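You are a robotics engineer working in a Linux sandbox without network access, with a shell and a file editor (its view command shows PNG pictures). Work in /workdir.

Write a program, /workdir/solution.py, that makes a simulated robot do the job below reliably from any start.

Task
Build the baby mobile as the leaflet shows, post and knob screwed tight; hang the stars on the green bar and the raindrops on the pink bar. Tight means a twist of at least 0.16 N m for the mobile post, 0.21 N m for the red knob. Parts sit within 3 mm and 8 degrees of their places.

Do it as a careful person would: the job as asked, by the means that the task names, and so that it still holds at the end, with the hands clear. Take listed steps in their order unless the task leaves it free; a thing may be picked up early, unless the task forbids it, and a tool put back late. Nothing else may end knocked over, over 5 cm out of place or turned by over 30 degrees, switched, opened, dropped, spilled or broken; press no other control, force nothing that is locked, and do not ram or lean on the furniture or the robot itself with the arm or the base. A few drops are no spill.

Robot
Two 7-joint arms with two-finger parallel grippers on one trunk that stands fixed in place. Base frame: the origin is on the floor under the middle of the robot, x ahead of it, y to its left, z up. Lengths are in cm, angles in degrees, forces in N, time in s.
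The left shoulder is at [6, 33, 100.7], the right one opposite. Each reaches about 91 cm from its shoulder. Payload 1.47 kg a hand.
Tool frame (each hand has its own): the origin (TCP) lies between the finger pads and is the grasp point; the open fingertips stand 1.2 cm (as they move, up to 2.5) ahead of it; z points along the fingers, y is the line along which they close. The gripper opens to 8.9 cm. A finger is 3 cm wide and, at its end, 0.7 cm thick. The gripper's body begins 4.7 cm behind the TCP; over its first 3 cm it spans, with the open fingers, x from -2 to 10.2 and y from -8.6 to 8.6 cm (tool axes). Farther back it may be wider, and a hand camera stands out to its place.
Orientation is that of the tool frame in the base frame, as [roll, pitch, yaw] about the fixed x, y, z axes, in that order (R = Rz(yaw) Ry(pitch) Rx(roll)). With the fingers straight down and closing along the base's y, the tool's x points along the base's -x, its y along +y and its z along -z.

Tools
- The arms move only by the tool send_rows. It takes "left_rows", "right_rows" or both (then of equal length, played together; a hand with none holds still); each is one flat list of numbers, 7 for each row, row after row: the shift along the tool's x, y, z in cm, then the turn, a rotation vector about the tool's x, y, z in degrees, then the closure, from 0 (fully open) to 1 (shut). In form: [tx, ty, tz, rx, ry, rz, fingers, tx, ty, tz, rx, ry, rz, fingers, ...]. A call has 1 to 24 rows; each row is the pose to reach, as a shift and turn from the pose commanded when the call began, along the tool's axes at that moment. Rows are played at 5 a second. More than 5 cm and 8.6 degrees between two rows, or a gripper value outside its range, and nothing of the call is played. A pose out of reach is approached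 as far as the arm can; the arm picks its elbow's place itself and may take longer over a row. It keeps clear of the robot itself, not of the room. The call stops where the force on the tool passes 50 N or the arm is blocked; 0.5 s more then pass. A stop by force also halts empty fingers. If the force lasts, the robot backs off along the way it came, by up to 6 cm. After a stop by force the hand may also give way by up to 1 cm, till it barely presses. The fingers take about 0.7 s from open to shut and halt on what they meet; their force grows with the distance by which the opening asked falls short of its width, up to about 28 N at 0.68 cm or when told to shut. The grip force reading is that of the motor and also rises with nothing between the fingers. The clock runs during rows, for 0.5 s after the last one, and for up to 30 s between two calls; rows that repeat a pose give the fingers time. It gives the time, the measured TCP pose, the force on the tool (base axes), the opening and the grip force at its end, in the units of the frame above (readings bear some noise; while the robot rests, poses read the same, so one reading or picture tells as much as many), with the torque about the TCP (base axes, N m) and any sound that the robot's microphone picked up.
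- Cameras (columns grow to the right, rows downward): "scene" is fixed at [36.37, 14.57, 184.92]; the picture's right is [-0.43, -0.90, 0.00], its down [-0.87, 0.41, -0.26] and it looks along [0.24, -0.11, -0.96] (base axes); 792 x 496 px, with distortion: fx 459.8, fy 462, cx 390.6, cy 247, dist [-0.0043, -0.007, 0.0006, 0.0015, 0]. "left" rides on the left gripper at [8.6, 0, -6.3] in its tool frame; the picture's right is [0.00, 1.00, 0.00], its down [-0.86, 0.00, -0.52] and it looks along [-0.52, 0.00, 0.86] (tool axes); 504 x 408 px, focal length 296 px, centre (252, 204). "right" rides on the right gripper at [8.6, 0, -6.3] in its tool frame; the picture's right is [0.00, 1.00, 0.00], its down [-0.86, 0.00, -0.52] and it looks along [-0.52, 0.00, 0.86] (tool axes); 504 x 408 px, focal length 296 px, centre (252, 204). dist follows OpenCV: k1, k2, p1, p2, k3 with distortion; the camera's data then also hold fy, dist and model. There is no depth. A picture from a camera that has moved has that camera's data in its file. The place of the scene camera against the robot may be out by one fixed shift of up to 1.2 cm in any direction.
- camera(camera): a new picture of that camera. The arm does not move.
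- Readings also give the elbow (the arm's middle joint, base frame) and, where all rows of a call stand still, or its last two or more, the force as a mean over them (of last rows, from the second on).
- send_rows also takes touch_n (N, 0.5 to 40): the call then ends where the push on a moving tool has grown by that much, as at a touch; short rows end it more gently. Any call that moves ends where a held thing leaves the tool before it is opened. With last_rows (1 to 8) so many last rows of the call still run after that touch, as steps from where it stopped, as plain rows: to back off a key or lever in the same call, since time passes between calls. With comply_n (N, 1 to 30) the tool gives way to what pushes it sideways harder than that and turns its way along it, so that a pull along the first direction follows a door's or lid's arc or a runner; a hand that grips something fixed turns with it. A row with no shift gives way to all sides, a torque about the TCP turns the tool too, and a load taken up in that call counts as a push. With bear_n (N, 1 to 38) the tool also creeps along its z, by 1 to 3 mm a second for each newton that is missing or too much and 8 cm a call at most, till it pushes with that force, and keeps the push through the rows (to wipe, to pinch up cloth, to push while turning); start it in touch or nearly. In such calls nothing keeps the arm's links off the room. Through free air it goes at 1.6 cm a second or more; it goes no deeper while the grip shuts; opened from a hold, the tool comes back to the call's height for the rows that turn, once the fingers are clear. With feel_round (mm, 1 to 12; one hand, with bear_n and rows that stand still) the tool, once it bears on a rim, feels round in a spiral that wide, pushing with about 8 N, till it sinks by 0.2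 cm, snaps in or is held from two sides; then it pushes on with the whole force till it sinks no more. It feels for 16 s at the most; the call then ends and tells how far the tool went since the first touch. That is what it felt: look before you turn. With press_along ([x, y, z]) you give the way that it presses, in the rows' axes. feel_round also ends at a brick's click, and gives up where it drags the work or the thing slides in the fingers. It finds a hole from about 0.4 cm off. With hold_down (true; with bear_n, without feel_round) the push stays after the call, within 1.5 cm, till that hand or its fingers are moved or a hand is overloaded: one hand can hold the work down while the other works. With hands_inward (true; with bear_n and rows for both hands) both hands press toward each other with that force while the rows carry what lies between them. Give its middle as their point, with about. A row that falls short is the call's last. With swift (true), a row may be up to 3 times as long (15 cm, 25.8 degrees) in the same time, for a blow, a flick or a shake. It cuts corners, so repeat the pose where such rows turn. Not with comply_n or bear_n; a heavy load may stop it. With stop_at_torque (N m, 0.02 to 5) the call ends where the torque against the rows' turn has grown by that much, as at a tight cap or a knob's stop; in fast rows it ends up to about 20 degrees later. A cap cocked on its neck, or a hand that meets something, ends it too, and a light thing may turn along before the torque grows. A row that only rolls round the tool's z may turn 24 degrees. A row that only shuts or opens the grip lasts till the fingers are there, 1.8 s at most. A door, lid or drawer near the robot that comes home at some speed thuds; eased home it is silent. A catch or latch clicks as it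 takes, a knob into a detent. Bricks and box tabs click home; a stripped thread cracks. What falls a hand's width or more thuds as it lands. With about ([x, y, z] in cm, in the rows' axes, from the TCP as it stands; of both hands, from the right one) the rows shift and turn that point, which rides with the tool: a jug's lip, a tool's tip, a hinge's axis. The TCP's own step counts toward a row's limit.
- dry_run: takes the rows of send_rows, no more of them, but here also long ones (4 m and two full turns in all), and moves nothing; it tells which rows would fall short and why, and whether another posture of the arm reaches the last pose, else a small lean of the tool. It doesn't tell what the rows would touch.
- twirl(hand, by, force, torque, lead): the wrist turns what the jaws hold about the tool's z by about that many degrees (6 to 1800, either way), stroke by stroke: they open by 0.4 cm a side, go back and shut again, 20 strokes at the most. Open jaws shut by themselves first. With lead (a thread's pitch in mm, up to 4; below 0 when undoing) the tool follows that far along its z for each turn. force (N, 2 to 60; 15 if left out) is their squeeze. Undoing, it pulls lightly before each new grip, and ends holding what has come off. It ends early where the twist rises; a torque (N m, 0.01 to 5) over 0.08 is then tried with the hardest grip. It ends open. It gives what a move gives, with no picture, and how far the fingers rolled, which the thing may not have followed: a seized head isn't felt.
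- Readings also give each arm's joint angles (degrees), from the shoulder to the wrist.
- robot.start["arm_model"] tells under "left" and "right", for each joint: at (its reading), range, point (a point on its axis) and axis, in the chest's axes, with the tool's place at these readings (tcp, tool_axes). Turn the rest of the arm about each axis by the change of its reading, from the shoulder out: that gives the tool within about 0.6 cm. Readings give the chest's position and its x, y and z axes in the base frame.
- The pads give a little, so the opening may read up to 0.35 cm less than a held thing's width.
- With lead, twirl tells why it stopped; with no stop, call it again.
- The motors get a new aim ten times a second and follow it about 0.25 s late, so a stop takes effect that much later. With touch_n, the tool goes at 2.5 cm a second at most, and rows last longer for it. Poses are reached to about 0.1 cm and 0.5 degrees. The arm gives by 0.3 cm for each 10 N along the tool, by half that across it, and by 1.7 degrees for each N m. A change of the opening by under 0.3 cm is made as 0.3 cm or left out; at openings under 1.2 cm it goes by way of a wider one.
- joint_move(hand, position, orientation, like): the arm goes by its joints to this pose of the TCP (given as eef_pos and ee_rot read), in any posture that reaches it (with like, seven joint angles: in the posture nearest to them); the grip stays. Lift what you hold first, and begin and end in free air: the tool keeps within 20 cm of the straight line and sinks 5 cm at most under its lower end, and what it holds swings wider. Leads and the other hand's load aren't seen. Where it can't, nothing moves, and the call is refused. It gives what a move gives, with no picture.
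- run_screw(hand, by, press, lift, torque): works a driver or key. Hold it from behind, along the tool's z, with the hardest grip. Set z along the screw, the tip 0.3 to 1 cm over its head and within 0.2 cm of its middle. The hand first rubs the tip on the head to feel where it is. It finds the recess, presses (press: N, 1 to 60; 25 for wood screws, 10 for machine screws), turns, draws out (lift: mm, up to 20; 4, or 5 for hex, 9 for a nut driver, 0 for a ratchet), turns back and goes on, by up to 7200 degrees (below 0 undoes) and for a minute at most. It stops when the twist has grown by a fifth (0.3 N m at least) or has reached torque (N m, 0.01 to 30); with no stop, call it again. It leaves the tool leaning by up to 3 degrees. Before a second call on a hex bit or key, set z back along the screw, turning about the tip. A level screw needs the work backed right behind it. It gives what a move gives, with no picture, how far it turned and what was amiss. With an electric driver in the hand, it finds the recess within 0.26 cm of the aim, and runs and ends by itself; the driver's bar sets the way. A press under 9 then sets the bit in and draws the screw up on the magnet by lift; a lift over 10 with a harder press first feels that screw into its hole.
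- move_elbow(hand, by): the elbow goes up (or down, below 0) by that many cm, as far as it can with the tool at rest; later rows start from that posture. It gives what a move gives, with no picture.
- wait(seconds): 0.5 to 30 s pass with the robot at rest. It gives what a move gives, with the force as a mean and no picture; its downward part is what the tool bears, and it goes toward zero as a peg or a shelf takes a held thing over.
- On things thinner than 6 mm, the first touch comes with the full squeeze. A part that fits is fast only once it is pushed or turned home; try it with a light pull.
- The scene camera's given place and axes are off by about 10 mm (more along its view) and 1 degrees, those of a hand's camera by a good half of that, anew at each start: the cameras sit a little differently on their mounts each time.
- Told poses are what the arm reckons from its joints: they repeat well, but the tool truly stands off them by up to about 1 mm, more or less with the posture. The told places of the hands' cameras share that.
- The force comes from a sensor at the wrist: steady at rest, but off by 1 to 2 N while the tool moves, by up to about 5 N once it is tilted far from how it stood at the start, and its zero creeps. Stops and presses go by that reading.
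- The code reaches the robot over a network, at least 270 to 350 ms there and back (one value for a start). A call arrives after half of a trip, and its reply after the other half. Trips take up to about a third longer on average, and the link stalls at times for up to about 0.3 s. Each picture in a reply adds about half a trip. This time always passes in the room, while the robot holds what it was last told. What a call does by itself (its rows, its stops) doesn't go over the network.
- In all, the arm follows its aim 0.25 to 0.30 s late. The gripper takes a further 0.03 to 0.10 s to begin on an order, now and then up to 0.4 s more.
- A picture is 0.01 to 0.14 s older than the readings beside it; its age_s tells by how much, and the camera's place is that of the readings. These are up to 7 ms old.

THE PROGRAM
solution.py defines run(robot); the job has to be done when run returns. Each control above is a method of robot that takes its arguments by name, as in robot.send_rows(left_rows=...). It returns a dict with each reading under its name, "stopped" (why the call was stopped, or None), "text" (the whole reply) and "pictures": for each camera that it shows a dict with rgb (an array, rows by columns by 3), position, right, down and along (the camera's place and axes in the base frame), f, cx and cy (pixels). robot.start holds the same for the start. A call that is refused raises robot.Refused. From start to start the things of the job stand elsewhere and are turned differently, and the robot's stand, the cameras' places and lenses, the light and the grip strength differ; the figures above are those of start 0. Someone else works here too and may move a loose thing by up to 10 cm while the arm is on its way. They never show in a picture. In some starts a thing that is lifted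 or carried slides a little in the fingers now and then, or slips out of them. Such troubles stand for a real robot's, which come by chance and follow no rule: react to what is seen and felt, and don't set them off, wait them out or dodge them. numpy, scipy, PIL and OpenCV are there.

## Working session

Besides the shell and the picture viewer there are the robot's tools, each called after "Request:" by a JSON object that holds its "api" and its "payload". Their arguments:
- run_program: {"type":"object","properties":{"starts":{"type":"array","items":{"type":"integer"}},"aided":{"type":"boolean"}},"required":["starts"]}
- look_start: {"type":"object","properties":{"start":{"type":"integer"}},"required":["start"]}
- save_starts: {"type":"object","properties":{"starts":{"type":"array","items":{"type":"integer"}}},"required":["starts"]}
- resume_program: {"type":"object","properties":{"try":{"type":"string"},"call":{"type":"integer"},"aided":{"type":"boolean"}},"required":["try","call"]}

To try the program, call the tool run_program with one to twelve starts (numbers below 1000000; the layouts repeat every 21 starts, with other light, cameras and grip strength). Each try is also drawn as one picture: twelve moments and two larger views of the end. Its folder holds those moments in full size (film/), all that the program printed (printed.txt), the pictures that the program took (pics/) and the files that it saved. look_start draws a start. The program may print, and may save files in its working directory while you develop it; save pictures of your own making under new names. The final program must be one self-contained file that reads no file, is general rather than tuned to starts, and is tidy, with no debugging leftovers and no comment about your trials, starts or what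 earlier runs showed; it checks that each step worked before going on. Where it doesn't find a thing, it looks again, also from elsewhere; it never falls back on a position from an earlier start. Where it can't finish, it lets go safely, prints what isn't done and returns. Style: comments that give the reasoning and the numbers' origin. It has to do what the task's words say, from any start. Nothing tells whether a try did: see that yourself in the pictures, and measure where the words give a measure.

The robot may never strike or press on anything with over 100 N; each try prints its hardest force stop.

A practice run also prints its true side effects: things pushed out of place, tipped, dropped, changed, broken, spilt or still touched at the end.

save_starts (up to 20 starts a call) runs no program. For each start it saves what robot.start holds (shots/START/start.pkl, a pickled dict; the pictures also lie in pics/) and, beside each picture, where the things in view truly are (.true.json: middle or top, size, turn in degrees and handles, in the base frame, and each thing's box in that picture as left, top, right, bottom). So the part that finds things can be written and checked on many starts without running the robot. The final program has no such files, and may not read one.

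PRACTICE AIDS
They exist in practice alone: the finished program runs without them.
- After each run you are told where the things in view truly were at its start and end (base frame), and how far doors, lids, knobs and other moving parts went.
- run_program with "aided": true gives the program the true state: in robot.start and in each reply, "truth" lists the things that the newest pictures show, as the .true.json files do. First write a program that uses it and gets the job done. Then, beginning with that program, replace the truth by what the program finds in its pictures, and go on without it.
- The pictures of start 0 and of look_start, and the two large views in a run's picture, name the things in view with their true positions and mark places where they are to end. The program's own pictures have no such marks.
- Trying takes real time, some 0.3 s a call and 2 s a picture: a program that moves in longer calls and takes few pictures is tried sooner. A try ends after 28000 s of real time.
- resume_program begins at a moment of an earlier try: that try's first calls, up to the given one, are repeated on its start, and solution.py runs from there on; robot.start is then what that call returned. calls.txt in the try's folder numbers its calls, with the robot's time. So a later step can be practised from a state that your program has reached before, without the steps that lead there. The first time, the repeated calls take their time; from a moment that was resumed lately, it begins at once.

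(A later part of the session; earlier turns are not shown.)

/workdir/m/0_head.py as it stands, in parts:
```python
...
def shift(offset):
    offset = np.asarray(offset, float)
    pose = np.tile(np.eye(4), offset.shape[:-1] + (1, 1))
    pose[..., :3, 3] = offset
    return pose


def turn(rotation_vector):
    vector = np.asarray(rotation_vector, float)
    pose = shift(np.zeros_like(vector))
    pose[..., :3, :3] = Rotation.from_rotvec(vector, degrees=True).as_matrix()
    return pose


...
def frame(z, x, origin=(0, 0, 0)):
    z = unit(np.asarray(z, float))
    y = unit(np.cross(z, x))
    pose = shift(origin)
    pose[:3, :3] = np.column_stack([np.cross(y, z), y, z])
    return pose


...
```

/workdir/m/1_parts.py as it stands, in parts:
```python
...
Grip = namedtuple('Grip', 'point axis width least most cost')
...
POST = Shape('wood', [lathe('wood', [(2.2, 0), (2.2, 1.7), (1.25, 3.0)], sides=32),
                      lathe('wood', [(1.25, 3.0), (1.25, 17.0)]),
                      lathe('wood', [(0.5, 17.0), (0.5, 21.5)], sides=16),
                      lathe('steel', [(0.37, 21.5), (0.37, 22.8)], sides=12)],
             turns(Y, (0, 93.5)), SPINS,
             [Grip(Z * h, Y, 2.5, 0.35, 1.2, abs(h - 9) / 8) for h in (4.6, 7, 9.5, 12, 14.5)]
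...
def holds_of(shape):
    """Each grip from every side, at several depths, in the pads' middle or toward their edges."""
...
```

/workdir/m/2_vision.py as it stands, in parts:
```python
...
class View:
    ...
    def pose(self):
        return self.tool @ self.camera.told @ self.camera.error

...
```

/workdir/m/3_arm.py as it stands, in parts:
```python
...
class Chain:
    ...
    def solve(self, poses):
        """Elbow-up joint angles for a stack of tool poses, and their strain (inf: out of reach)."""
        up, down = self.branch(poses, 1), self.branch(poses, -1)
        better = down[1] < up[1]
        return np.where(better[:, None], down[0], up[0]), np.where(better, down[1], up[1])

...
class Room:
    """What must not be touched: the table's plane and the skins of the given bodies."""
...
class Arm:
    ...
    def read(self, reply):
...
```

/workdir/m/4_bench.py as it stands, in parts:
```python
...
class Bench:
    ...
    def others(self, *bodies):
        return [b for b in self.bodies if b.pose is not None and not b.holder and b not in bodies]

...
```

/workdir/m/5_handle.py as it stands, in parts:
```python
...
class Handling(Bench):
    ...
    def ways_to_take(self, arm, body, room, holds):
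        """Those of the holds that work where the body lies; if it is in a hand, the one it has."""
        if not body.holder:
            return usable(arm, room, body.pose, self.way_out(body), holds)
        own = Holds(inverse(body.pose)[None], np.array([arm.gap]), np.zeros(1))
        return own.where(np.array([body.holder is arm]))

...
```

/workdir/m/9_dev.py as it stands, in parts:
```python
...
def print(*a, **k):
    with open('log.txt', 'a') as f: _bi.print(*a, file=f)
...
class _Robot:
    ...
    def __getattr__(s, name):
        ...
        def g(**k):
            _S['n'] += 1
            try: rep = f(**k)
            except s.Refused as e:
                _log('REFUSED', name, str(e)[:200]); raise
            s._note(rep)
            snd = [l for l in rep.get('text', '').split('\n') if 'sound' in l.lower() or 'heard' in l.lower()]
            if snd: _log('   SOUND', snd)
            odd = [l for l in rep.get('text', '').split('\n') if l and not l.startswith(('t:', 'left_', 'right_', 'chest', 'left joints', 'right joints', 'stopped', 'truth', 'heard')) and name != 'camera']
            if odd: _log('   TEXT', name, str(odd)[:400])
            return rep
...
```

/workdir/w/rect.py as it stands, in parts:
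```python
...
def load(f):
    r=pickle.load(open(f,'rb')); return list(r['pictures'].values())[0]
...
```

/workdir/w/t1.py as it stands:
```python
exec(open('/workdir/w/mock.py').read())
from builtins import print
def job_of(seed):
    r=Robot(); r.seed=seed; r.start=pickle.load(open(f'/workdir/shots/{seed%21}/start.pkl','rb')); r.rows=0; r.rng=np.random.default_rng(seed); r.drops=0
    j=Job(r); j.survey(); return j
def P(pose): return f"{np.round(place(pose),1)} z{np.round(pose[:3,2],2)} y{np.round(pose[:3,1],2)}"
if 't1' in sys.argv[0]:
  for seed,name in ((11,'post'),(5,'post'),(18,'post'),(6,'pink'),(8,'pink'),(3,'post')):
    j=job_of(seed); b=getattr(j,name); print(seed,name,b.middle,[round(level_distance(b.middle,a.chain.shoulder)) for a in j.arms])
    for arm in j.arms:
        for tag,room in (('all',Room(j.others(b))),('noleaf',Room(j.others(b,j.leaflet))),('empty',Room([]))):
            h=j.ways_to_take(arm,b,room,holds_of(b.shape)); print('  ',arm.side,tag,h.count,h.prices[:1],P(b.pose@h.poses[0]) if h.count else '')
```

```bash
cd /workdir; for s in 46 47 48 49 50 53; do echo "#### $s"; grep -E "TROUBLE|REFUSED|TEXT|Not done|Traceback|slow|END|SOUND" runs/023_start$s/log.txt | cut -c1-260 | head -40; done
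```

```text
#### 46
[5 18s]    TEXT move_elbow ['left hand out of reach, approached as far as the arm can: row 1']
[28 63s]    TEXT move_elbow ['left hand out of reach, approached as far as the arm can: row 1']
[52 129s]    TEXT move_elbow ['right hand out of reach, approached as far as the arm can: row 1']
[118 250s]    TEXT move_elbow ['left hand out of reach, approached as far as the arm can: row 1']
[150 307s] TROUBLE the star is out of reach < free < move_aside < clear_away < make_room
[151 326s] TROUBLE the star is out of reach < free < move_aside < clear_away < make_room
[178 393s] TROUBLE the star slipped out of the fingers < send < play < travel < go < set_down < move_aside < clear_away < make_room
[222 483s]    TEXT move_elbow ['left hand out of reach, approached as far as the arm can: row 1']
[280 578s]    TEXT move_elbow ['left hand out of reach, approached as far as the arm can: row 1']
[398 755s]    TEXT move_elbow ['left hand out of reach, approached as far as the arm can: row 1']
[405 768s]    TEXT move_elbow ['left hand out of reach, approached as far as the arm can: row 1']
[623 1123s]    TEXT move_elbow ['left hand out of reach, approached as far as the arm can: row 1']
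[810 1406s]    TEXT move_elbow ['left hand out of reach, approached as far as the arm can: row 1']
[817 1421s]    TEXT move_elbow ['right hand out of reach, approached as far as the arm can: row 1']
[826 1442s]    TEXT move_elbow ['right hand out of reach, approached as far as the arm can: row 1']
[828 1444s]    slow choose_ornament 8
[848 1487s]    TEXT move_elbow ['right hand out of reach, approached as far as the arm can: row 1']
[852 1492s]    TEXT move_elbow ['right hand out of reach, approached as far as the arm can: row 1']
[908 1589s] TROUBLE the fingers did not get the star < take < fetch < hang
[921 1620s]    TEXT move_elbow ['right hand out of reach, approached as far as the arm can: row 1']
[932 1635s] TROUBLE the fingers did not get the star < take < fetch < hang
[938 1650s]    TEXT move_elbow ['left hand out of reach, approached as far as the arm can: row 1']
[942 1656s]    TEXT move_elbow ['left hand out of reach, approached as far as the arm can: row 1']
[952 1680s]    TEXT move_elbow ['right hand out of reach, approached as far as the arm can: row 1']
[967 1704s] TROUBLE the fingers did not get the star < take < fetch < hang
[977 1726s]    TEXT move_elbow ['right hand out of reach, approached as far as the arm can: row 1']
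[992 1749s] TROUBLE the fingers did not get the star < take < fetch < hang
[1001 1769s]    TEXT move_elbow ['right hand out of reach, approached as far as the arm can: row 1']
[1006 1782s]    TEXT move_elbow ['right hand out of reach, approached as far as the arm can: row 1']
[1017 1798s] TROUBLE the fingers did not get the star < take < fetch < hang
[1026 1817s]    TEXT move_elbow ['left hand out of reach, approached as far as the arm can: row 1']
[1050 1862s] TROUBLE the fingers did not get the star < take < fetch < hang
[1074 1907s] TROUBLE the fingers did not get the star < take < fetch < hang
[1098 1953s] TROUBLE the fingers did not get the star < take < fetch < hang
[1105 1968s]    TEXT move_elbow ['left hand out of reach, approached as far as the arm can: row 1']
[1109 1976s]    TEXT move_elbow ['left hand out of reach, approached as far as the arm can: row 1']
[1133 2022s] TROUBLE the fingers did not get the star < take < fetch < hang
[1157 2068s] TROUBLE the fingers did not get the star < take < fetch < hang
Not done: hanging the second star, hanging the first raindrop, hanging the second raindrop, the last check.
[1161 2077s] END cpu 242
#### 47
[5 18s]    TEXT move_elbow ['left hand out of reach, approached as far as the arm can: row 1']
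[27 61s]    TEXT move_elbow ['left hand out of reach, approached as far as the arm can: row 1']
[216 413s]    TEXT move_elbow ['left hand out of reach, approached as far as the arm can: row 1']
[358 611s]    TEXT move_elbow ['left hand out of reach, approached as far as the arm can: row 1']
[362 618s]    TEXT move_elbow ['left hand out of reach, approached as far as the arm can: row 1']
[451 763s] TROUBLE the pink bar slipped out of the fingers < send < play < line < take < fetch < stack
[461 786s]    TEXT move_elbow ['left hand out of reach, approached as far as the arm can: row 1']
[485 827s]    TEXT move_elbow ['left hand out of reach, approached as far as the arm can: row 1']
[489 831s]    TEXT move_elbow ['left hand out of reach, approached as far as the arm can: row 1']
[684 1126s]    TEXT move_elbow ['left hand out of reach, approached as far as the arm can: row 1']
[705 1162s]    TEXT move_elbow ['right hand out of reach, approached as far as the arm can: row 1']
[709 1167s]    TEXT move_elbow ['right hand out of reach, approached as far as the arm can: row 1']
[726 1201s]    TEXT move_elbow ['right hand out of reach, approached as far as the arm can: row 1']
[763 1263s] TROUBLE the fingers did not get the star < take < fetch < hang
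[776 1297s]    TEXT move_elbow ['right hand out of reach, approached as far as the arm can: row 1']
[784 1308s] TROUBLE the fingers did not get the star < take < fetch < hang
[791 1324s]    TEXT move_elbow ['left hand out of reach, approached as far as the arm can: row 1']
[808 1364s]    TEXT move_elbow ['right hand out of reach, approached as far as the arm can: row 1']
[816 1375s] TROUBLE the fingers did not get the star < take < fetch < hang
[836 1419s] TROUBLE the fingers did not get the star < take < fetch < hang
[849 1456s]    TEXT move_elbow ['right hand out of reach, approached as far as the arm can: row 1']
[857 1467s] TROUBLE the fingers did not get the star < take < fetch < hang
[863 1482s]    TEXT move_elbow ['left hand out of reach, approached as far as the arm can: row 1']
[887 1531s] TROUBLE the fingers did not get the star < take < fetch < hang
[900 1566s]    TEXT move_elbow ['right hand out of reach, approached as far as the arm can: row 1']
[914 1590s]    TEXT send_rows ['right hand out of reach, approached as far as the arm can: row 20 (row 20: the arm would meet the other arm; short by 1.3 cm and 4.0 degrees)']
[915 1590s] REFUSED send_rows row 1 steps farther than a row can; nothing moved
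[939 1631s]    TEXT move_elbow ['right hand out of reach, approached as far as the arm can: row 1']
[1040 1815s]    TEXT move_elbow ['right hand out of reach, approached as far as the arm can: row 1']
[1044 1820s]    TEXT move_elbow ['right hand out of reach, approached as far as the arm can: row 1']
[1069 1865s] END cpu 227
#### 48
[5 18s]    TEXT move_elbow ['left hand out of reach, approached as far as the arm can: row 1']
[27 63s]    TEXT move_elbow ['left hand out of reach, approached as far as the arm can: row 1']
[62 146s] TROUBLE the fingers did not get the foot < take < slide_foot < place_foot
[72 170s]    TEXT move_elbow ['left hand out of reach, approached as far as the arm can: row 1']
[126 288s]    TEXT move_elbow ['left hand out of reach, approached as far as the arm can: row 1']
[355 657s]    TEXT move_elbow ['left hand out of reach, approached as far as the arm can: row 1']
[359 662s]    TEXT move_elbow ['left hand out of reach, approached as far as the arm can: row 1']
[467 833s] TROUBLE the pink bar catches on the post < lower < stack
[493 884s] TROUBLE the pink bar slipped out of the fingers < send < play < line < take < fetch < stack
[512 927s]    TEXT move_elbow ['left hand out of reach, approached as far as the arm can: row 1']
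[787 1398s]    TEXT move_elbow ['right hand out of reach, approached as far as the arm can: row 1']
[796 1417s]    TEXT move_elbow ['right hand out of reach, approached as far as the arm can: row 1']
[838 1494s]    TEXT move_elbow ['right hand out of reach, approached as far as the arm can: row 1']
[883 1573s]    TEXT move_elbow ['right hand out of reach, approached as far as the arm can: row 1']
[917 1639s]    TEXT move_elbow ['right hand out of reach, approached as far as the arm can: row 1']
[978 1753s] TROUBLE the mobile is not where it was < sight_mobile < turn_mobile < hang
[982 1770s]    TEXT move_elbow ['left hand out of reach, approached as far as the arm can: row 1']
[1002 1807s]    TEXT move_elbow ['right hand out of reach, approached as far as the arm can: row 1']
[1022 1838s] END cpu 172
#### 49
[5 18s]    TEXT move_elbow ['left hand out of reach, approached as far as the arm can: row 1']
[27 62s]    TEXT move_elbow ['left hand out of reach, approached as far as the arm can: row 1']
[52 129s]    TEXT move_elbow ['right hand out of reach, approached as far as the arm can: row 1']
[55 136s]    TEXT move_elbow ['left hand out of reach, approached as far as the arm can: row 1']
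[72 164s]    TEXT move_elbow ['left hand out of reach, approached as far as the arm can: row 1']
[83 186s]    TEXT move_elbow ['left hand out of reach, approached as far as the arm can: row 1']
[98 214s] TROUBLE the foot slipped out of the fingers < send < feel < slide_foot < place_foot
[105 231s]    TEXT move_elbow ['right hand out of reach, approached as far as the arm can: row 1']
[109 238s]    TEXT move_elbow ['right hand out of reach, approached as far as the arm can: row 1']
[171 344s]    TEXT move_elbow ['left hand out of reach, approached as far as the arm can: row 1']
[328 596s]    TEXT move_elbow ['left hand out of reach, approached as far as the arm can: row 1']
[578 988s]    slow choose_ornament 12
[581 1010s]    TEXT move_elbow ['left hand out of reach, approached as far as the arm can: row 1']
[601 1042s]    TEXT move_elbow ['right hand out of reach, approached as far as the arm can: row 1']
[666 1159s]    TEXT move_elbow ['right hand out of reach, approached as far as the arm can: row 1']
[726 1265s]    TEXT move_elbow ['right hand out of reach, approached as far as the arm can: row 1']
[729 1272s]    TEXT move_elbow ['left hand out of reach, approached as far as the arm can: row 1']
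[774 1348s]    TEXT move_elbow ['right hand out of reach, approached as far as the arm can: row 1']
[794 1379s] END cpu 132
#### 50
[5 19s]    TEXT move_elbow ['left hand out of reach, approached as far as the arm can: row 1']
[52 123s]    TEXT move_elbow ['right hand out of reach, approached as far as the arm can: row 1']
[145 300s]    TEXT move_elbow ['right hand out of reach, approached as far as the arm can: row 1']
[155 317s] TROUBLE the post is not where it was < sight < take < fetch < start_thread < screw
[171 350s]    TEXT move_elbow ['right hand out of reach, approached as far as the arm can: row 1']
[214 432s] TROUBLE the right arm did not arrive: stopped in row 20 (right hand): the held thing left the tool; the commanded pose is now the measured one < play < travel < go < set_down < move_aside < fetch < start_thread < screw
[221 450s]    TEXT move_elbow ['left hand out of reach, approached as far as the arm can: row 1']
[233 480s]    TEXT move_elbow ['right hand out of reach, approached as far as the arm can: row 1']
[236 484s] TROUBLE the right arm did not arrive: out of reach < play < line < set_down < move_aside < fetch < start_thread < screw
[241 500s]    TEXT move_elbow ['right hand out of reach, approached as far as the arm can: row 1']
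[244 503s] TROUBLE the right arm did not arrive: out of reach < play < line < set_down < move_aside < fetch < start_thread < screw
[253 533s] TROUBLE the right arm did not arrive: out of reach < play < line < set_down < move_aside < fetch < start_thread < screw
[259 549s]    TEXT move_elbow ['left hand out of reach, approached as far as the arm can: row 1']
[271 576s]    TEXT move_elbow ['right hand out of reach, approached as far as the arm can: row 1']
[300 622s]    TEXT move_elbow ['left hand out of reach, approached as far as the arm can: row 1']
[324 661s]    TEXT move_elbow ['left hand out of reach, approached as far as the arm can: row 1']
[434 825s]    TEXT move_elbow ['left hand out of reach, approached as far as the arm can: row 1']
[441 839s]    TEXT move_elbow ['left hand out of reach, approached as far as the arm can: row 1']
[466 878s]    TEXT move_elbow ['left hand out of reach, approached as far as the arm can: row 1']
[516 962s]    TEXT move_elbow ['left hand out of reach, approached as far as the arm can: row 1']
[538 997s]    TEXT move_elbow ['left hand out of reach, approached as far as the arm can: row 1']
[542 1002s]    TEXT move_elbow ['left hand out of reach, approached as far as the arm can: row 1']
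[565 1049s]    TEXT move_elbow ['left hand out of reach, approached as far as the arm can: row 1']
[583 1073s]    TEXT move_elbow ['left hand out of reach, approached as far as the arm can: row 1']
[587 1078s]    TEXT move_elbow ['left hand out of reach, approached as far as the arm can: row 1']
[704 1258s]    TEXT move_elbow ['left hand out of reach, approached as far as the arm can: row 1']
[872 1489s] TROUBLE there is no way to hold the knob < fetch < start_thread < screw
[1048 1754s]    TEXT move_elbow ['left hand out of reach, approached as far as the arm can: row 1']
[1064 1785s]    TEXT move_elbow ['right hand out of reach, approached as far as the arm can: row 1']
[1087 1826s]    TEXT move_elbow ['right hand out of reach, approached as far as the arm can: row 1']
[1107 1860s]    TEXT move_elbow ['right hand out of reach, approached as far as the arm can: row 1']
[1110 1867s]    TEXT move_elbow ['left hand out of reach, approached as far as the arm can: row 1']
[1154 1939s] TROUBLE the star slipped out of the fingers < send < play < travel < go < set_down < move_aside < fetch < hang
[1184 1996s]    SOUND ['heard: thud']
[1184 1996s] TROUBLE the star slipped out of the fingers < send < play < travel < go < bring < hang
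[1191 2016s]    TEXT move_elbow ['right hand out of reach, approached as far as the arm can: row 1']
[1225 2076s]    TEXT move_elbow ['right hand out of reach, approached as far as the arm can: row 1']
[1260 2136s]    slow choose_ornament 9
[1368 2329s]    TEXT move_elbow ['right hand out of reach, approached as far as the arm can: row 1']
[1386 2352s] TROUBLE the raindrop does not hang in its place < hang
#### 53
[5 19s]    TEXT move_elbow ['left hand out of reach, approached as far as the arm can: row 1']
[27 65s]    TEXT move_elbow ['left hand out of reach, approached as far as the arm can: row 1']
[52 133s]    TEXT move_elbow ['right hand out of reach, approached as far as the arm can: row 1']
[139 296s] TROUBLE the post is out of reach < free < move_aside < fetch < start_thread < screw
[140 307s] TROUBLE the post is out of reach < free < move_aside < fetch < start_thread < screw
[145 331s]    TEXT move_elbow ['right hand out of reach, approached as far as the arm can: row 1']
[149 338s]    TEXT move_elbow ['right hand out of reach, approached as far as the arm can: row 1']
[159 359s] TROUBLE the post is out of reach < free < move_aside < fetch < start_thread < screw
[160 372s] TROUBLE the post is out of reach < free < move_aside < fetch < start_thread < screw
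[161 386s] TROUBLE the post is out of reach < free < move_aside < fetch < start_thread < screw
[167 410s]    TEXT move_elbow ['right hand out of reach, approached as far as the arm can: row 1']
[171 418s]    TEXT move_elbow ['right hand out of reach, approached as far as the arm can: row 1']
[182 440s] TROUBLE the post is out of reach < free < move_aside < fetch < start_thread < screw
[183 453s] TROUBLE the post is out of reach < free < move_aside < fetch < start_thread < screw
[184 466s] TROUBLE the post is out of reach < free < move_aside < fetch < start_thread < screw
[189 490s]    TEXT move_elbow ['right hand out of reach, approached as far as the arm can: row 1']
[193 497s]    TEXT move_elbow ['right hand out of reach, approached as far as the arm can: row 1']
[204 518s] TROUBLE the post is out of reach < free < move_aside < fetch < start_thread < screw
[205 533s] TROUBLE the post is out of reach < free < move_aside < fetch < start_thread < screw
Not done: screwing the post tight, stacking the drum, stacking the green bar, stacking the pink bar, screwing the knob tight, hanging the first star, hanging the second star, hanging the first raindrop, hanging the second raindrop, the last check.
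[208 553s] END cpu 188
```

```bash
cd /workdir; cat w/L; sed -i "s/ and name != 'camera'\]/ and name not in ('camera', 'move_elbow')]/" m/9_dev.py; grep -v "TEXT move_elbow" runs/023_start46/log.txt | awk -F'[][ ]' '$2>=140 && $2<=200 || $2>=895 && $2<=970' | cut -c1-210
```

```text
#!/bin/bash
# L run_start from to : compact log between call numbers
f=/workdir/runs/$1/log.txt; [ -f $f ] || f=/workdir/runs/$1/printed.txt
awk -v a=${2:-0} -v b=${3:-99999} '{ if (match($0,/^\[[0-9]+ /)) n=substr($0,2,RLENGTH-2)+0; if (n>=a && n<=b) print }' $f | grep -v "^Trying\|withdraw\|^Done" | sed -e "s/ the row's line, as far along as the tool got//; s/; the commanded pose is now the measured one//; s/'//g; s/  */ /g; s/\[ /[/g; s/ \]/]/g; s/ [0-9]*s\]/]/; s/believe //; s/ True sup//; s/ttilt/tt/; s/tyaw/ty/" | cut -c1-${W:-170}
[141 290s]   grip right True 0.76/0.8 23.2 [63.33 -7.31 79.08] [180.    0.1  26.6] F [ 0.1  1.4 -0.2]
[150 307s]   believe foot True sup 0.98 n 201 [61.91  8.99 74.05] [ 0.   0.1 -3.8]  err [ 0.01 -0.02 -0.  ] tyaw 101.0 ttilt 0
[150 307s] === STEP 2 make_room 
[150 307s] clear_away star  
[150 307s] move_aside star  
[150 307s] TROUBLE the star is out of reach < free < move_aside < clear_away < make_room
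[150 307s] withdraw left
[150 307s] withdraw right
[151 326s] === STEP 2 make_room 
[151 326s] clear_away star  
[151 326s] move_aside star  
[151 326s] TROUBLE the star is out of reach < free < move_aside < clear_away < make_room
[151 326s] withdraw left
[151 326s] withdraw right
[152 340s] === STEP 2 make_room 
[152 340s] clear_away star  
[152 340s] find star
[161 359s]   believe star True sup 0.86 n 228 [ 82.85 -36.3   74.84] [-0.  0. 13.]  err [ 0.25 -0.03  0.04] tyaw -77.0 ttilt 90
[161 359s] move_aside star  
[161 359s] take right star 
[165 372s]   believe star True sup 0.92 n 189 [ 82.7  -36.26  74.8 ] [-0.  -0.1 13.2]  err [ 0.11 -0.   -0.  ] tyaw -77.0 ttilt 90
[168 376s]   believe star True sup 0.93 n 376 [ 82.67 -36.27  74.8 ] [-0.1 -0.2 13.3]  err [ 0.08 -0.01 -0.01] tyaw -77.0 ttilt 90
[174 386s]   grip right True 3.56/3.6 22.9 [ 82.08 -36.36  77.08] [-179.9  -15.6   13.1] F [0.3 0.  0.3]
[177 390s] set_down right 
[178 393s] TROUBLE the star slipped out of the fingers < send < play < travel < go < set_down < move_aside < clear_away < make_room
[178 393s] withdraw left
[178 393s] withdraw right
[180 397s] === STEP 2 make_room 
[180 397s] clear_away knob  
[180 397s] find knob
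[189 417s]   believe knob True sup 0.93 n 68 [79.15  0.3  75.39] [ 0.   0.  -0.9]  err [-0.05  0.   -0.01] tyaw 50.0 ttilt 0
[189 417s] move_aside knob  
[189 417s] take left knob 
[193 431s]   believe knob True sup 0.89 n 50 [79.1   0.25 75.41] [ 0.  -0.  -1.2]  err [-0.1  -0.05  0.01] tyaw 50.0 ttilt 0
[196 435s]   believe knob True sup 0.95 n 97 [79.13  0.25 75.4 ] [ 0.  -0.  -0.8]  err [-0.07 -0.05 -0.  ] tyaw 50.0 ttilt 0
[899 1575s]   believe star True sup 0.80 n 165 [ 65.58 -39.16  74.77] [  0.   -0.1 121.4]  err [ 0.01  0.02 -0.03] tyaw 31.0 ttilt 90
[902 1579s]   believe star True sup 0.81 n 331 [ 65.59 -39.2   74.79] [  0.   -0.1 121.5]  err [ 0.02 -0.01 -0.01] tyaw 31.0 ttilt 90
[908 1589s]   grip right False 5.43/5.1 23.0 [ 67.53 -42.9   76.61] [-180.    -0.4  103.4] F [1.7 0.9 0.5]
[908 1589s] TROUBLE the fingers did not get the star < take < fetch < hang
[908 1589s] withdraw left
[908 1589s] withdraw right
[910 1593s] === STEP 9 hang 
[910 1593s] find star
[918 1609s]   believe star True sup 0.84 n 283 [ 65.8  -39.11  74.9 ] [  0.   -0.2 120.1]  err [-0.02  0.06  0.09] tyaw 30.0 ttilt 90
[918 1609s]   choose star [ 66.98 -41.14  74.89] 0
[918 1609s] take right star 
[923 1621s]   believe star True sup 0.82 n 168 [ 65.8  -39.15  74.78] [ -0.   -0.  120.1]  err [-0.02  0.01 -0.02] tyaw 30.0 ttilt 90
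[926 1625s]   believe star True sup 0.84 n 355 [ 65.81 -39.19  74.79] [  0.   -0.1 120.1]  err [-0.   -0.03 -0.02] tyaw 30.0 ttilt 90
[932 1635s]   grip right False 5.43/5.1 22.6 [ 67.68 -42.9   76.55] [-179.8   -0.1  101.9] F [1.6 1.4 1.1]
[932 1635s] TROUBLE the fingers did not get the star < take < fetch < hang
[932 1635s] withdraw left
[932 1635s] withdraw right
[934 1639s] === STEP 9 hang 
[934 1639s] find foot
[936 1644s]   believe foot None
[944 1658s]   believe foot True sup 0.95 n 983 [62.51  8.65 74.07] [ -0.   -0.  -96.1]  err [ 0.01 -0.05  0.02] tyaw -148.0 ttilt 0
[944 1658s] find star
[954 1681s]   believe star True sup 0.87 n 283 [ 66.01 -39.08  74.88] [ -0.   -0.2 118.7]  err [-0.05  0.05  0.07] tyaw 29.0 ttilt 90
[954 1681s]   choose star [ 67.15 -41.15  74.87] 0
[954 1681s] take right star 
[958 1690s]   believe star True sup 0.78 n 159 [ 66.02 -39.14  74.78] [ -0.   -0.  118.7]  err [-0.05 -0.01 -0.02] tyaw 29.0 ttilt 90
[961 1694s]   believe star True sup 0.82 n 330 [ 66.01 -39.17  74.77] [  0.1  -0.1 118.7]  err [-0.05 -0.03 -0.04] tyaw 29.0 ttilt 90
[967 1704s]   grip right False 5.43/5.1 23.3 [ 67.79 -42.8   76.6 ] [-179.8   -0.3  100.8] F [1.7 0.7 1. ]
[967 1704s] TROUBLE the fingers did not get the star < take < fetch < hang
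[967 1704s] withdraw left
[967 1704s] withdraw right
[969 1708s] === STEP 9 hang 
[969 1708s] find star
```

```bash
cd /workdir; w/L 023_start46 0 60 | grep -v TEXT; python - <<'E'
import json
for t in json.load(open('/workdir/shots/4/pics/000_scene.true.json'))['things']: print({k:v for k,v in t.items() if k!='box'})
E
w/L 023_start47 740 900 | grep -v TEXT | grep -E "grip|TROUBLE"
```

```text
[0] === STEP 0 survey 
[49] foot 0.96 n 617 [63.32 -7.23 74.02] [-0.3 0.1 -2.5] err [0.02 0.08 -0.03] ty 106.0 tt 0
[49] green bar 0.97 n 943 [59.26 19.01 74.9] [-0.3 0.1 91.5] err [-0.04 0.01 0.09] ty -89.0 tt 0
[49] pink bar 0.94 n 754 [65.22 21. 74.9] [-0.2 0.1 89.9] err [0.02 -0. 0.11] ty -90.0 tt 0
[49] post 0.94 n 608 [73.97 26.75 76.4] [179.7 86.4 78.] err [-0.03 0. 0.08] ty -102.0 tt 94
[49] star 0.89 n 633 [64.75 -23.27 74.85] [-0.1 -0.1 0.6] err [0.09 0.01 0.04] ty -89.0 tt 90
[49] star 0.89 n 635 [64.75 -23.27 74.85] [-0.1 -0.1 0.6] err [0.09 0.01 0.04] ty -89.0 tt 90
[49] raindrop 0.96 n 344 [69.88 -36.02 74.81] [0. -0.1 -25.6] err [0.1 -0.14 0.] ty -115.0 tt 90
[49] raindrop 0.96 n 404 [78.9 -22.47 74.79] [0. -0. -16.5] err [0.15 -0.03 -0.02] ty -106.0 tt 90
[49] knob 0.93 n 73 [79.18 0.28 75.4] [0. 0. -0.] err [-0.02 -0.02 -0.01] ty 50.0 tt 0
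[49] drum 0.84 n 245 [79.99 20.3 75.51] [0.1 -0.3 0.8] err [-0.11 -0. 0.01] ty -78.0 tt 0
[49] === STEP 1 place_foot 
[49] clear_away green bar 
[49] move_aside green bar 
[49] take left green bar 
[56] green bar 0.97 n 198 [59.23 18.99 74.83] [-0. 0. 91.5] err [-0.07 -0.01 0.02] ty -89.0 tt 0
[59] green bar 0.99 n 409 [59.24 19. 74.89] [-0. 0.2 91.5] err [-0.06 0. 0.08] ty -89.0 tt 0
{'name': 'mobile foot', 'centre': [63.3, -7.3, 75.9], 'size': [15.0, 15.0, 3.8], 'yaw': 106.0, 'tilt': 0, 'foot_top_z': [74.0, 77.7]}
{'name': 'mobile drum', 'centre': [80.1, 20.3, 75.5], 'size': [5.6, 5.6, 3.0], 'yaw': -78.0, 'tilt': 0, 'foot_top_z': [74.0, 77.0]}
{'name': 'green cross bar', 'centre': [59.3, 19.0, 74.8], 'size': [27.6, 2.4, 1.6], 'yaw': -89.0, 'tilt': 0, 'foot_top_z': [74.0, 75.6]}
{'name': 'pink cross bar', 'centre': [65.2, 21.0, 74.8], 'size': [27.6, 2.4, 1.6], 'yaw': -90.0, 'tilt': 0, 'foot_top_z': [74.0, 75.6]}
{'name': 'wooden star', 'centre': [62.3, -23.3, 74.8], 'size': [5.9, 1.6, 8.4], 'yaw': -89.0, 'tilt': 90, 'foot_top_z': [74.0, 75.6]}
{'name': 'wooden star', 'centre': [80.3, -36.8, 74.8], 'size': [5.9, 1.6, 8.4], 'yaw': -77.0, 'tilt': 90, 'foot_top_z': [74.0, 75.6]}
{'name': 'wooden raindrop', 'centre': [67.1, -34.6, 74.8], 'size': [4.6, 1.6, 9.5], 'yaw': -115.0, 'tilt': 90, 'foot_top_z': [74.0, 75.6]}
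{'name': 'wooden raindrop', 'centre': [75.9, -21.6, 74.8], 'size': [4.6, 1.6, 9.5], 'yaw': -106.0, 'tilt': 90, 'foot_top_z': [74.0, 75.6]}
{'name': 'mobile post', 'centre': [71.7, 15.6, 75.6], 'size': [4.4, 4.4, 22.8], 'yaw': -102.0, 'tilt': 94, 'foot_top_z': [72.7, 78.5]}
{'name': 'red knob', 'centre': [79.2, 0.3, 75.4], 'size': [3.2, 3.2, 2.8], 'yaw': 50.0, 'tilt': 0, 'foot_top_z': [74.0, 76.8]}
[745] grip left True 3.18/3.2 27.4 [60.9 2.98 101.41] [179.6 0.4 76.] F [0.4 -0.2 0.]
[763] grip right False 5.44/5.1 27.9 [56.02 -14.28 76.52] [179.8 -0.4 55.] F [-0.1 1.3 2.]
[763] TROUBLE the fingers did not get the star < take < fetch < hang
[784] grip right False 5.44/5.1 27.5 [55.89 -14.34 76.49] [180. -0.2 55.5] F [-0.7 0.3 -0.1]
[784] TROUBLE the fingers did not get the star < take < fetch < hang
[816] grip right False 5.44/5.1 27.7 [55.73 -14.32 76.55] [179.9 -0.4 56.6] F [-0.7 0.3 -0.3]
[816] TROUBLE the fingers did not get the star < take < fetch < hang
[836] grip right False 5.44/5.1 27.5 [55.66 -14.21 76.57] [180. -0.4 57.6] F [-0.8 0.4 -0.2]
[836] TROUBLE the fingers did not get the star < take < fetch < hang
[857] grip right False 5.44/5.1 27.7 [55.49 -14.11 76.53] [179.9 -0.3 58.2] F [-0.8 0. -0.4]
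[857] TROUBLE the fingers did not get the star < take < fetch < hang
[887] grip right False 5.44/5.1 27.9 [55.3 -14.13 76.59] [179.5 -0.2 58.7] F [-0.7 0.2 -0.1]
[887] TROUBLE the fingers did not get the star < take < fetch < hang
```

```bash
cd /workdir; w/L 023_start53 100 165 | grep -v TEXT; ls runs/023_start53 | head -80 | tr '\n' ' '; ls runs/023_start53/pics | tr '\n' ' '
```

```text
[100] foot 0.96 n 195 [64.17 -5.55 74.] [0. 0. 2.8] err [-0.03 -0.05 -0.05] ty -30.0 tt 0
[100] slide_foot 
[100] take right foot 
[103] foot 0.97 n 209 [64.27 -5.52 74.] [-0.1 0. 1.8] err [0.07 -0.02 -0.05] ty -30.0 tt 0
[106] foot 0.98 n 406 [64.21 -5.55 73.99] [0.1 0. 1.4] err [0.01 -0.05 -0.06] ty -30.0 tt 0
[112] grip right True 0.75/0.8 25.8 [64.18 -5.52 79.1] [179.7 -0.2 31.3] F [0.2 0. -0.1]
[120] foot 0.96 n 193 [56.09 -0.96 73.99] [0.1 0. 0.2] err [-0.01 0.04 -0.06] ty -31.0 tt 0
[120] === STEP 2 make_room 
[120] === STEP 3 screw post 0.16
[120] start_thread post
[120] move_aside post 
[120] push post right 
[124] post 0.93 n 136 [85.83 12.54 76.3] [-179.9 86.6 101.] err [-0.01 0.07 0.03] ty -79.0 tt 94
[131] find post
[139] post 0.95 n 287 [89.69 13.03 76.29] [-179.9 86.5 95.5] err [0.16 0. -0.01] ty 6.0 tt 94
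[139] move_aside post 
[139] TROUBLE the post is out of reach < free < move_aside < fetch < start_thread < screw
[140] === STEP 3 screw post 0.16
[140] start_thread post
[140] move_aside post 
[140] TROUBLE the post is out of reach < free < move_aside < fetch < start_thread < screw
[141] === STEP 3 screw post 0.16
[141] find foot
[151] foot 0.94 n 236 [56.18 -0.92 73.96] [0.1 0.4 0.7] err [0.09 0.08 -0.09] ty -31.0 tt 0
[151] find post
[159] post 0.95 n 295 [89.72 13. 76.32] [-180. 86.4 95.3] err [0.16 -0.03 -0.] ty 6.0 tt 94
[159] start_thread post
[159] move_aside post 
[159] TROUBLE the post is out of reach < free < move_aside < fetch < start_thread < screw
[160] === STEP 3 screw post 0.16
[160] start_thread post
[160] move_aside post 
[160] TROUBLE the post is out of reach < free < move_aside < fetch < start_thread < screw
[161] === STEP 3 screw post 0.16
[161] start_thread post
[161] move_aside post 
[161] TROUBLE the post is out of reach < free < move_aside < fetch < start_thread < screw
[162] === STEP 3 screw post 0.16
[162] find foot
calls.txt film film.png log.txt pics printed.txt solution.py state_0.pkl state_120.pkl state_140.pkl state_141.pkl state_160.pkl state_161.pkl state_162.pkl state_183.pkl state_184.pkl state_185.pkl state_205.pkl state_49.pkl view_100.pkl view_103.pkl view_106.pkl view_114.pkl view_12.pkl view_120.pkl view_124.pkl view_136.pkl view_139.pkl view_147.pkl view_151.pkl view_156.pkl view_159.pkl view_169.pkl view_173.pkl view_179.pkl view_18.pkl view_182.pkl view_191.pkl view_195.pkl view_201.pkl view_204.pkl view_24.pkl view_31.pkl view_37.pkl view_43.pkl view_49.pkl view_56.pkl view_59.pkl view_67.pkl view_7.pkl view_71.pkl view_77.pkl view_83.pkl view_86.pkl view_94.pkl 000_left.json 000_left.png 000_right.json 000_right.png 000_scene.json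 000_scene.png 004_scene.json 004_scene.png 009_left.json 009_left.png 015_left.json 015_left.png 022_left.json 022_left.png 029_left.json 029_left.png 038_right.json 038_right.png 045_right.json 045_right.png 052_right.json 052_right.png 059_right.json 059_right.png 068_left.json 068_left.png 072_left.json 072_left.png 081_left.json 081_left.png 086_left.json 086_left.png 093_left.json 093_left.png 100_right.json 100_right.png 104_right.json 104_right.png 113_right.json 113_right.png 120_right.json 120_right.png 123_right.json 123_right.png 126_right.json 126_right.png 135_right.json 135_right.png 142_right.json 142_right.png 147_right.json 147_right.png 157_scene.json 157_scene.png 160_left.json 160_left.png 163_left.json 163_left.png 169_scene.json 169_scene.png 173_right.json 173_right.png 177_right.json 177_right.png 180_scene.json 180_scene.png 183_left.json 183_left.png 186_left.json 186_left.png 194_scene.json 194_scene.png 198_right.json 198_right.png 202_right.json 202_right.png 206_scene.json 206_scene.png 209_left.json 209_left.png 212_left.json 212_left.png 219_scene.json 219_scene.png 223_right.json 223_right.png 227_right.json 227_right.png 230_scene.json 230_scene.png 233_left.json 233_left.png 236_left.json 236_left.png 
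```

View /workdir/runs/023_start53/film.png

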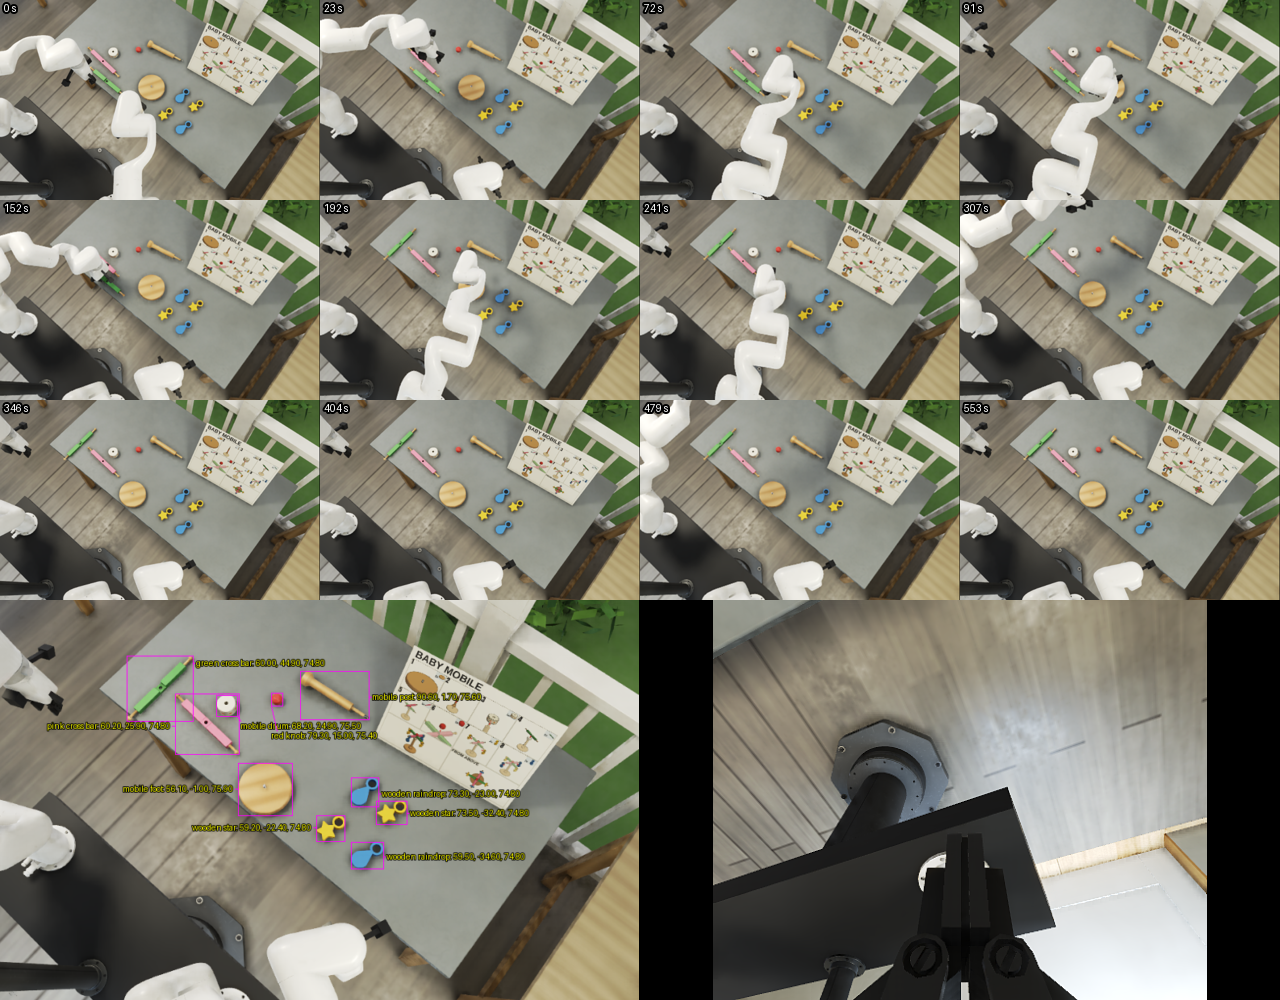

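```bash
cd /workdir; export OMP_NUM_THREADS=1; python w/t1.py; w/L 023_start47 49 130 | grep -v TEXT | head -40; sed -n '150,157p' runs/023_start53/calls.txt | cut -c1-300
```

```text
11 post [88.   1.3 75.6] [88, 89]
   left all 0 [] 
   left noleaf 0 [] 
   left empty 0 [] 
   right all 0 [] 
   right noleaf 0 [] 
   right empty 0 [] 
5 post [89.7 19.5 75.6] [85, 99]
   left all 8 [3.3] [86.8 25.6 77.9] z[ 0.47  0.19 -0.86] y[0.84 0.21 0.5 ]
   left noleaf 8 [3.3] [86.8 25.6 77.9] z[ 0.47  0.19 -0.86] y[0.84 0.21 0.5 ]
   left empty 8 [3.3] [86.8 25.6 77.9] z[ 0.47  0.19 -0.86] y[0.84 0.21 0.5 ]
   right all 0 [] 
   right noleaf 0 [] 
   right empty 0 [] 
18 post [88.4  8.8 75.6] [86, 92]
   left all 32 [3.14] [84.7 15.5 77.7] z[ 0.4  -0.3  -0.87] y[0.88 0.41 0.26]
   left noleaf 32 [3.14] [84.7 15.5 77.7] z[ 0.4  -0.3  -0.87] y[0.88 0.41 0.26]
   left empty 32 [3.14] [84.7 15.5 77.7] z[ 0.4  -0.3  -0.87] y[0.88 0.41 0.26]
   right all 0 [] 
   right noleaf 0 [] 
   right empty 0 [] 
6 pink [87.5 12.8 74.8] [84, 93]
   left all 0 [] 
   left noleaf 0 [] 
   left empty 0 [] 
   right all 0 [] 
   right noleaf 0 [] 
   right empty 0 [] 
8 pink [79.9 10.4 74.8] [77, 86]
   left all 0 [] 
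   left noleaf 0 [] 
   left empty 0 [] 
   right all 0 [] 
   right noleaf 0 [] 
   right empty 0 [] 
3 post [87.1 -0.1 75.6] [88, 88]
   left all 6 [4.15] [80.8 -1.9 78. ] z[ 0.4  -0.34 -0.85] y[-0.41  0.76 -0.5 ]
   left noleaf 6 [4.15] [80.8 -1.9 78. ] z[ 0.4  -0.34 -0.85] y[-0.41  0.76 -0.5 ]
   left empty 9 [4.15] [80.8 -1.9 78. ] z[ 0.4  -0.34 -0.85] y[-0.41  0.76 -0.5 ]
   right all 40 [1.85] [80.5 -3.3 77.2] z[ 0.4   0.2  -0.89] y[ 0.44 -0.9   0.  ]
   right noleaf 40 [1.85] [80.5 -3.3 77.2] z[ 0.4   0.2  -0.89] y[ 0.44 -0.9   0.  ]
   right empty 40 [1.85] [80.5 -3.3 77.2] z[ 0.4   0.2  -0.89] y[ 0.44 -0.9   0.  ]
[49] foot 0.96 n 423 [60.64 2.99 74.21] [0.8 -0.1 1.2] err [-0.06 -0.04 0.16] ty 74.0 tt 0
[49] green bar 0.98 n 848 [52.67 33.27 75.03] [-0.1 -0.2 -96.9] err [0.07 -0.03 0.23] ty -97.0 tt 0
[49] pink bar 0.92 n 805 [61.11 34.48 75.12] [0.1 -0.3 -88.5] err [0.11 -0.02 0.32] ty 92.0 tt 0
[49] post False sup 0.46 n 22 [63.5 69.63 76.34] [-180. 86.4 -109.2] err [-22.46 60.88 0.02] ty -74.0 tt 94
[49] star 0.86 n 363 [75.37 -25.6 74.74] [0.1 0.2 -19.9] err [0.25 -0.1 -0.05] ty -109.0 tt 90
[49] star 0.91 n 620 [59.18 -11.6 74.79] [-0. -0.3 36.7] err [0.09 0.09 -0.02] ty -53.0 tt 90
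[49] raindrop 0.94 n 492 [61.54 -24.48 74.67] [0.2 -0.3 26.8] err [0.09 -0.12 -0.15] ty -63.0 tt 90
[49] raindrop 0.96 n 463 [73.04 -12.61 74.71] [-0.1 0.1 -7.3] err [0.09 -0.04 -0.08] ty -97.0 tt 90
[49] knob 0.97 n 177 [74.38 22.43 75.44] [0. -0.1 -1.] err [-0.02 -0.07 0.04] ty -139.0 tt 0
[49] drum 0.92 n 378 [71.73 32.46 75.65] [0.2 -0.4 -0.5] err [0.03 -0.14 0.15] ty 161.0 tt 0
[49] === STEP 1 place_foot 
[49] === STEP 2 make_room 
[49] clear_away raindrop 
[49] move_aside raindrop 
[49] take right raindrop 
[53] raindrop 0.95 n 159 [72.9 -12.63 74.79] [-0. -0.5 -7.1] err [-0.06 -0.06 -0.03] ty -97.0 tt 90
[56] raindrop 0.97 n 326 [72.86 -12.61 74.82] [0. -1. -7.3] err [-0.09 -0.03 -0.03] ty -97.0 tt 90
[62] grip right True 3.55/3.6 27.1 [72.83 -12.51 77.] [179.7 -0.5 -7.2] F [-0.4 0. -0.2]
[65] set_down right 
[68] raindrop 0.87 n 125 [-0.32 -0.01 2.43] [179.9 -0.1 -0.9] held err [-0.33 -0.01 -0.28] ty -89.0 tt 90
[68] in hand [0.02 -0. 2.18] [180. 0.5 0.] first [-0.13 -0. 2.24] [-179.9 0.4 -0.8] err [0.01 0.03 -0.06] ty -89.0 tt 90
[70] send {touch_n: 3.0} stopped in row 11 (right hand): the force on the t [68.01 -34.98 76.99] [179.9 0.4 0.2] F [-0.6 0. 0.7] T [-0.01 -0.06 -0.01] h=-21.67
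[74] raindrop 0.97 n 172 [67.95 -34.95 74.76] [0.1 -0.7 1.2] err [-0.13 -0.01 -0.08] ty -89.0 tt 90
[74] === STEP 3 screw post 0.16
[74] find post
[83] post None
[89] post None
[96] post None
[102] post None
[108] post None
[114] post 0.63 n 32 [90.97 12.85 76.29] [-180. 86.5 -78.] err [-1.1 4.48 0.] ty -74.0 tt 94
[114] start_thread post
[114] move_aside post 
[114] push post left 
[120] post 0.92 n 129 [86.57 30.31 76.33] [179.7 86.6 105.4] err [-0.05 -0.15 0.05] ty -74.0 tt 94
[120] move_aside post 
[120] take left post 
[124] post 0.96 n 206 [86.57 30.26 76.37] [180. 86.5 105.7] err [-0.05 -0.2 0.07] ty -74.0 tt 94
[127] post 0.96 n 423 [86.54 30.27 76.42] [-179.9 86.5 105.8] err [-0.07 -0.18 0.11] ty -74.0 tt 94
150 339.5 s wait
151 339.9 s camera
152 345.4 s send_rows
153 345.8 s camera
154 351.9 s send_rows
155 353.3 s wait
156 353.6 s camera
157 358.0 s send_rows
```

```bash
cd /workdir; export OMP_NUM_THREADS=1; cat > w/t3.py <<'E'
exec(open('/workdir/w/t1.py').read())
j=job_of(11); a=j.arms[0]
for tilt in (0,15,30,40,50,60,70,80):
    t=np.radians(tilt); ds=np.arange(60,105,.5)
    best=0
    for roll in (0,90,180,270):
        poses=shift(a.chain.shoulder*(X+Y)+77*Z+np.outer(ds,X))@frame(X*np.sin(t)-Z*np.cos(t),Y)@turn(roll*Z)
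        s=a.chain.solve(poses)[1]; best=max(best,ds[np.isfinite(s)].max(initial=0))
    print(tilt,best)
print(a.chain.lengths,a.chain.wrist_side,a.chain.wrist_back)
POST.grips=list(POST.grips)+[Grip(Z*1.0,Y,4.4,0.2,1.2,2)]
holds_of.cache_clear()
for seed in (11,5,18,3):
  j=job_of(seed); b=j.post
  for arm in j.arms[:1]:
    for tag,room in (('all',Room(j.others(b))),('empty',Room([]))):
        h=j.ways_to_take(arm,b,room,holds_of(b.shape)); print(seed,arm.side,tag,h.count,h.prices[:1],h.widths[:1],P(b.pose@h.poses[0]) if h.count else '')
E
python w/t3.py; ls runs/023_start47/pics | head -12
```

```text
0 72.0
15 78.0
30 83.0
40 85.0
50 86.5
60 87.0
70 86.0
80 84.0
[29.77 35.12] 7.592438038698901 24.679882208628953
11 left all 2 [5.48] [4.4] [84.9 10.9 78.2] z[ 0.51 -0.11 -0.85] y[0.86 0.14 0.5 ]
11 left empty 2 [5.48] [4.4] [84.9 10.9 78.2] z[ 0.51 -0.11 -0.85] y[0.86 0.14 0.5 ]
5 left all 18 [3.3] [2.5] [86.8 25.6 77.9] z[ 0.47  0.19 -0.86] y[0.84 0.21 0.5 ]
5 left empty 18 [3.3] [2.5] [86.8 25.6 77.9] z[ 0.47  0.19 -0.86] y[0.84 0.21 0.5 ]
18 left all 148 [3.14] [2.5] [84.7 15.5 77.7] z[ 0.4  -0.3  -0.87] y[0.88 0.41 0.26]
18 left empty 153 [3.] [4.4] [83.4 19.  76.9] z[ 0.37 -0.75 -0.55] y[-0.9  -0.44  0.  ]
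3 left all 49 [3.68] [4.4] [76.9 -4.6 77.8] z[ 0.5  -0.01 -0.87] y[ 0.44 -0.86  0.26]
3 left empty 64 [3.68] [4.4] [76.9 -4.6 77.8] z[ 0.5  -0.01 -0.87] y[ 0.44 -0.86  0.26]
000_left.json
000_left.png
000_right.json
000_right.png
000_scene.json
000_scene.png
004_scene.json
004_scene.png
009_left.json
009_left.png
016_left.json
016_left.png
```

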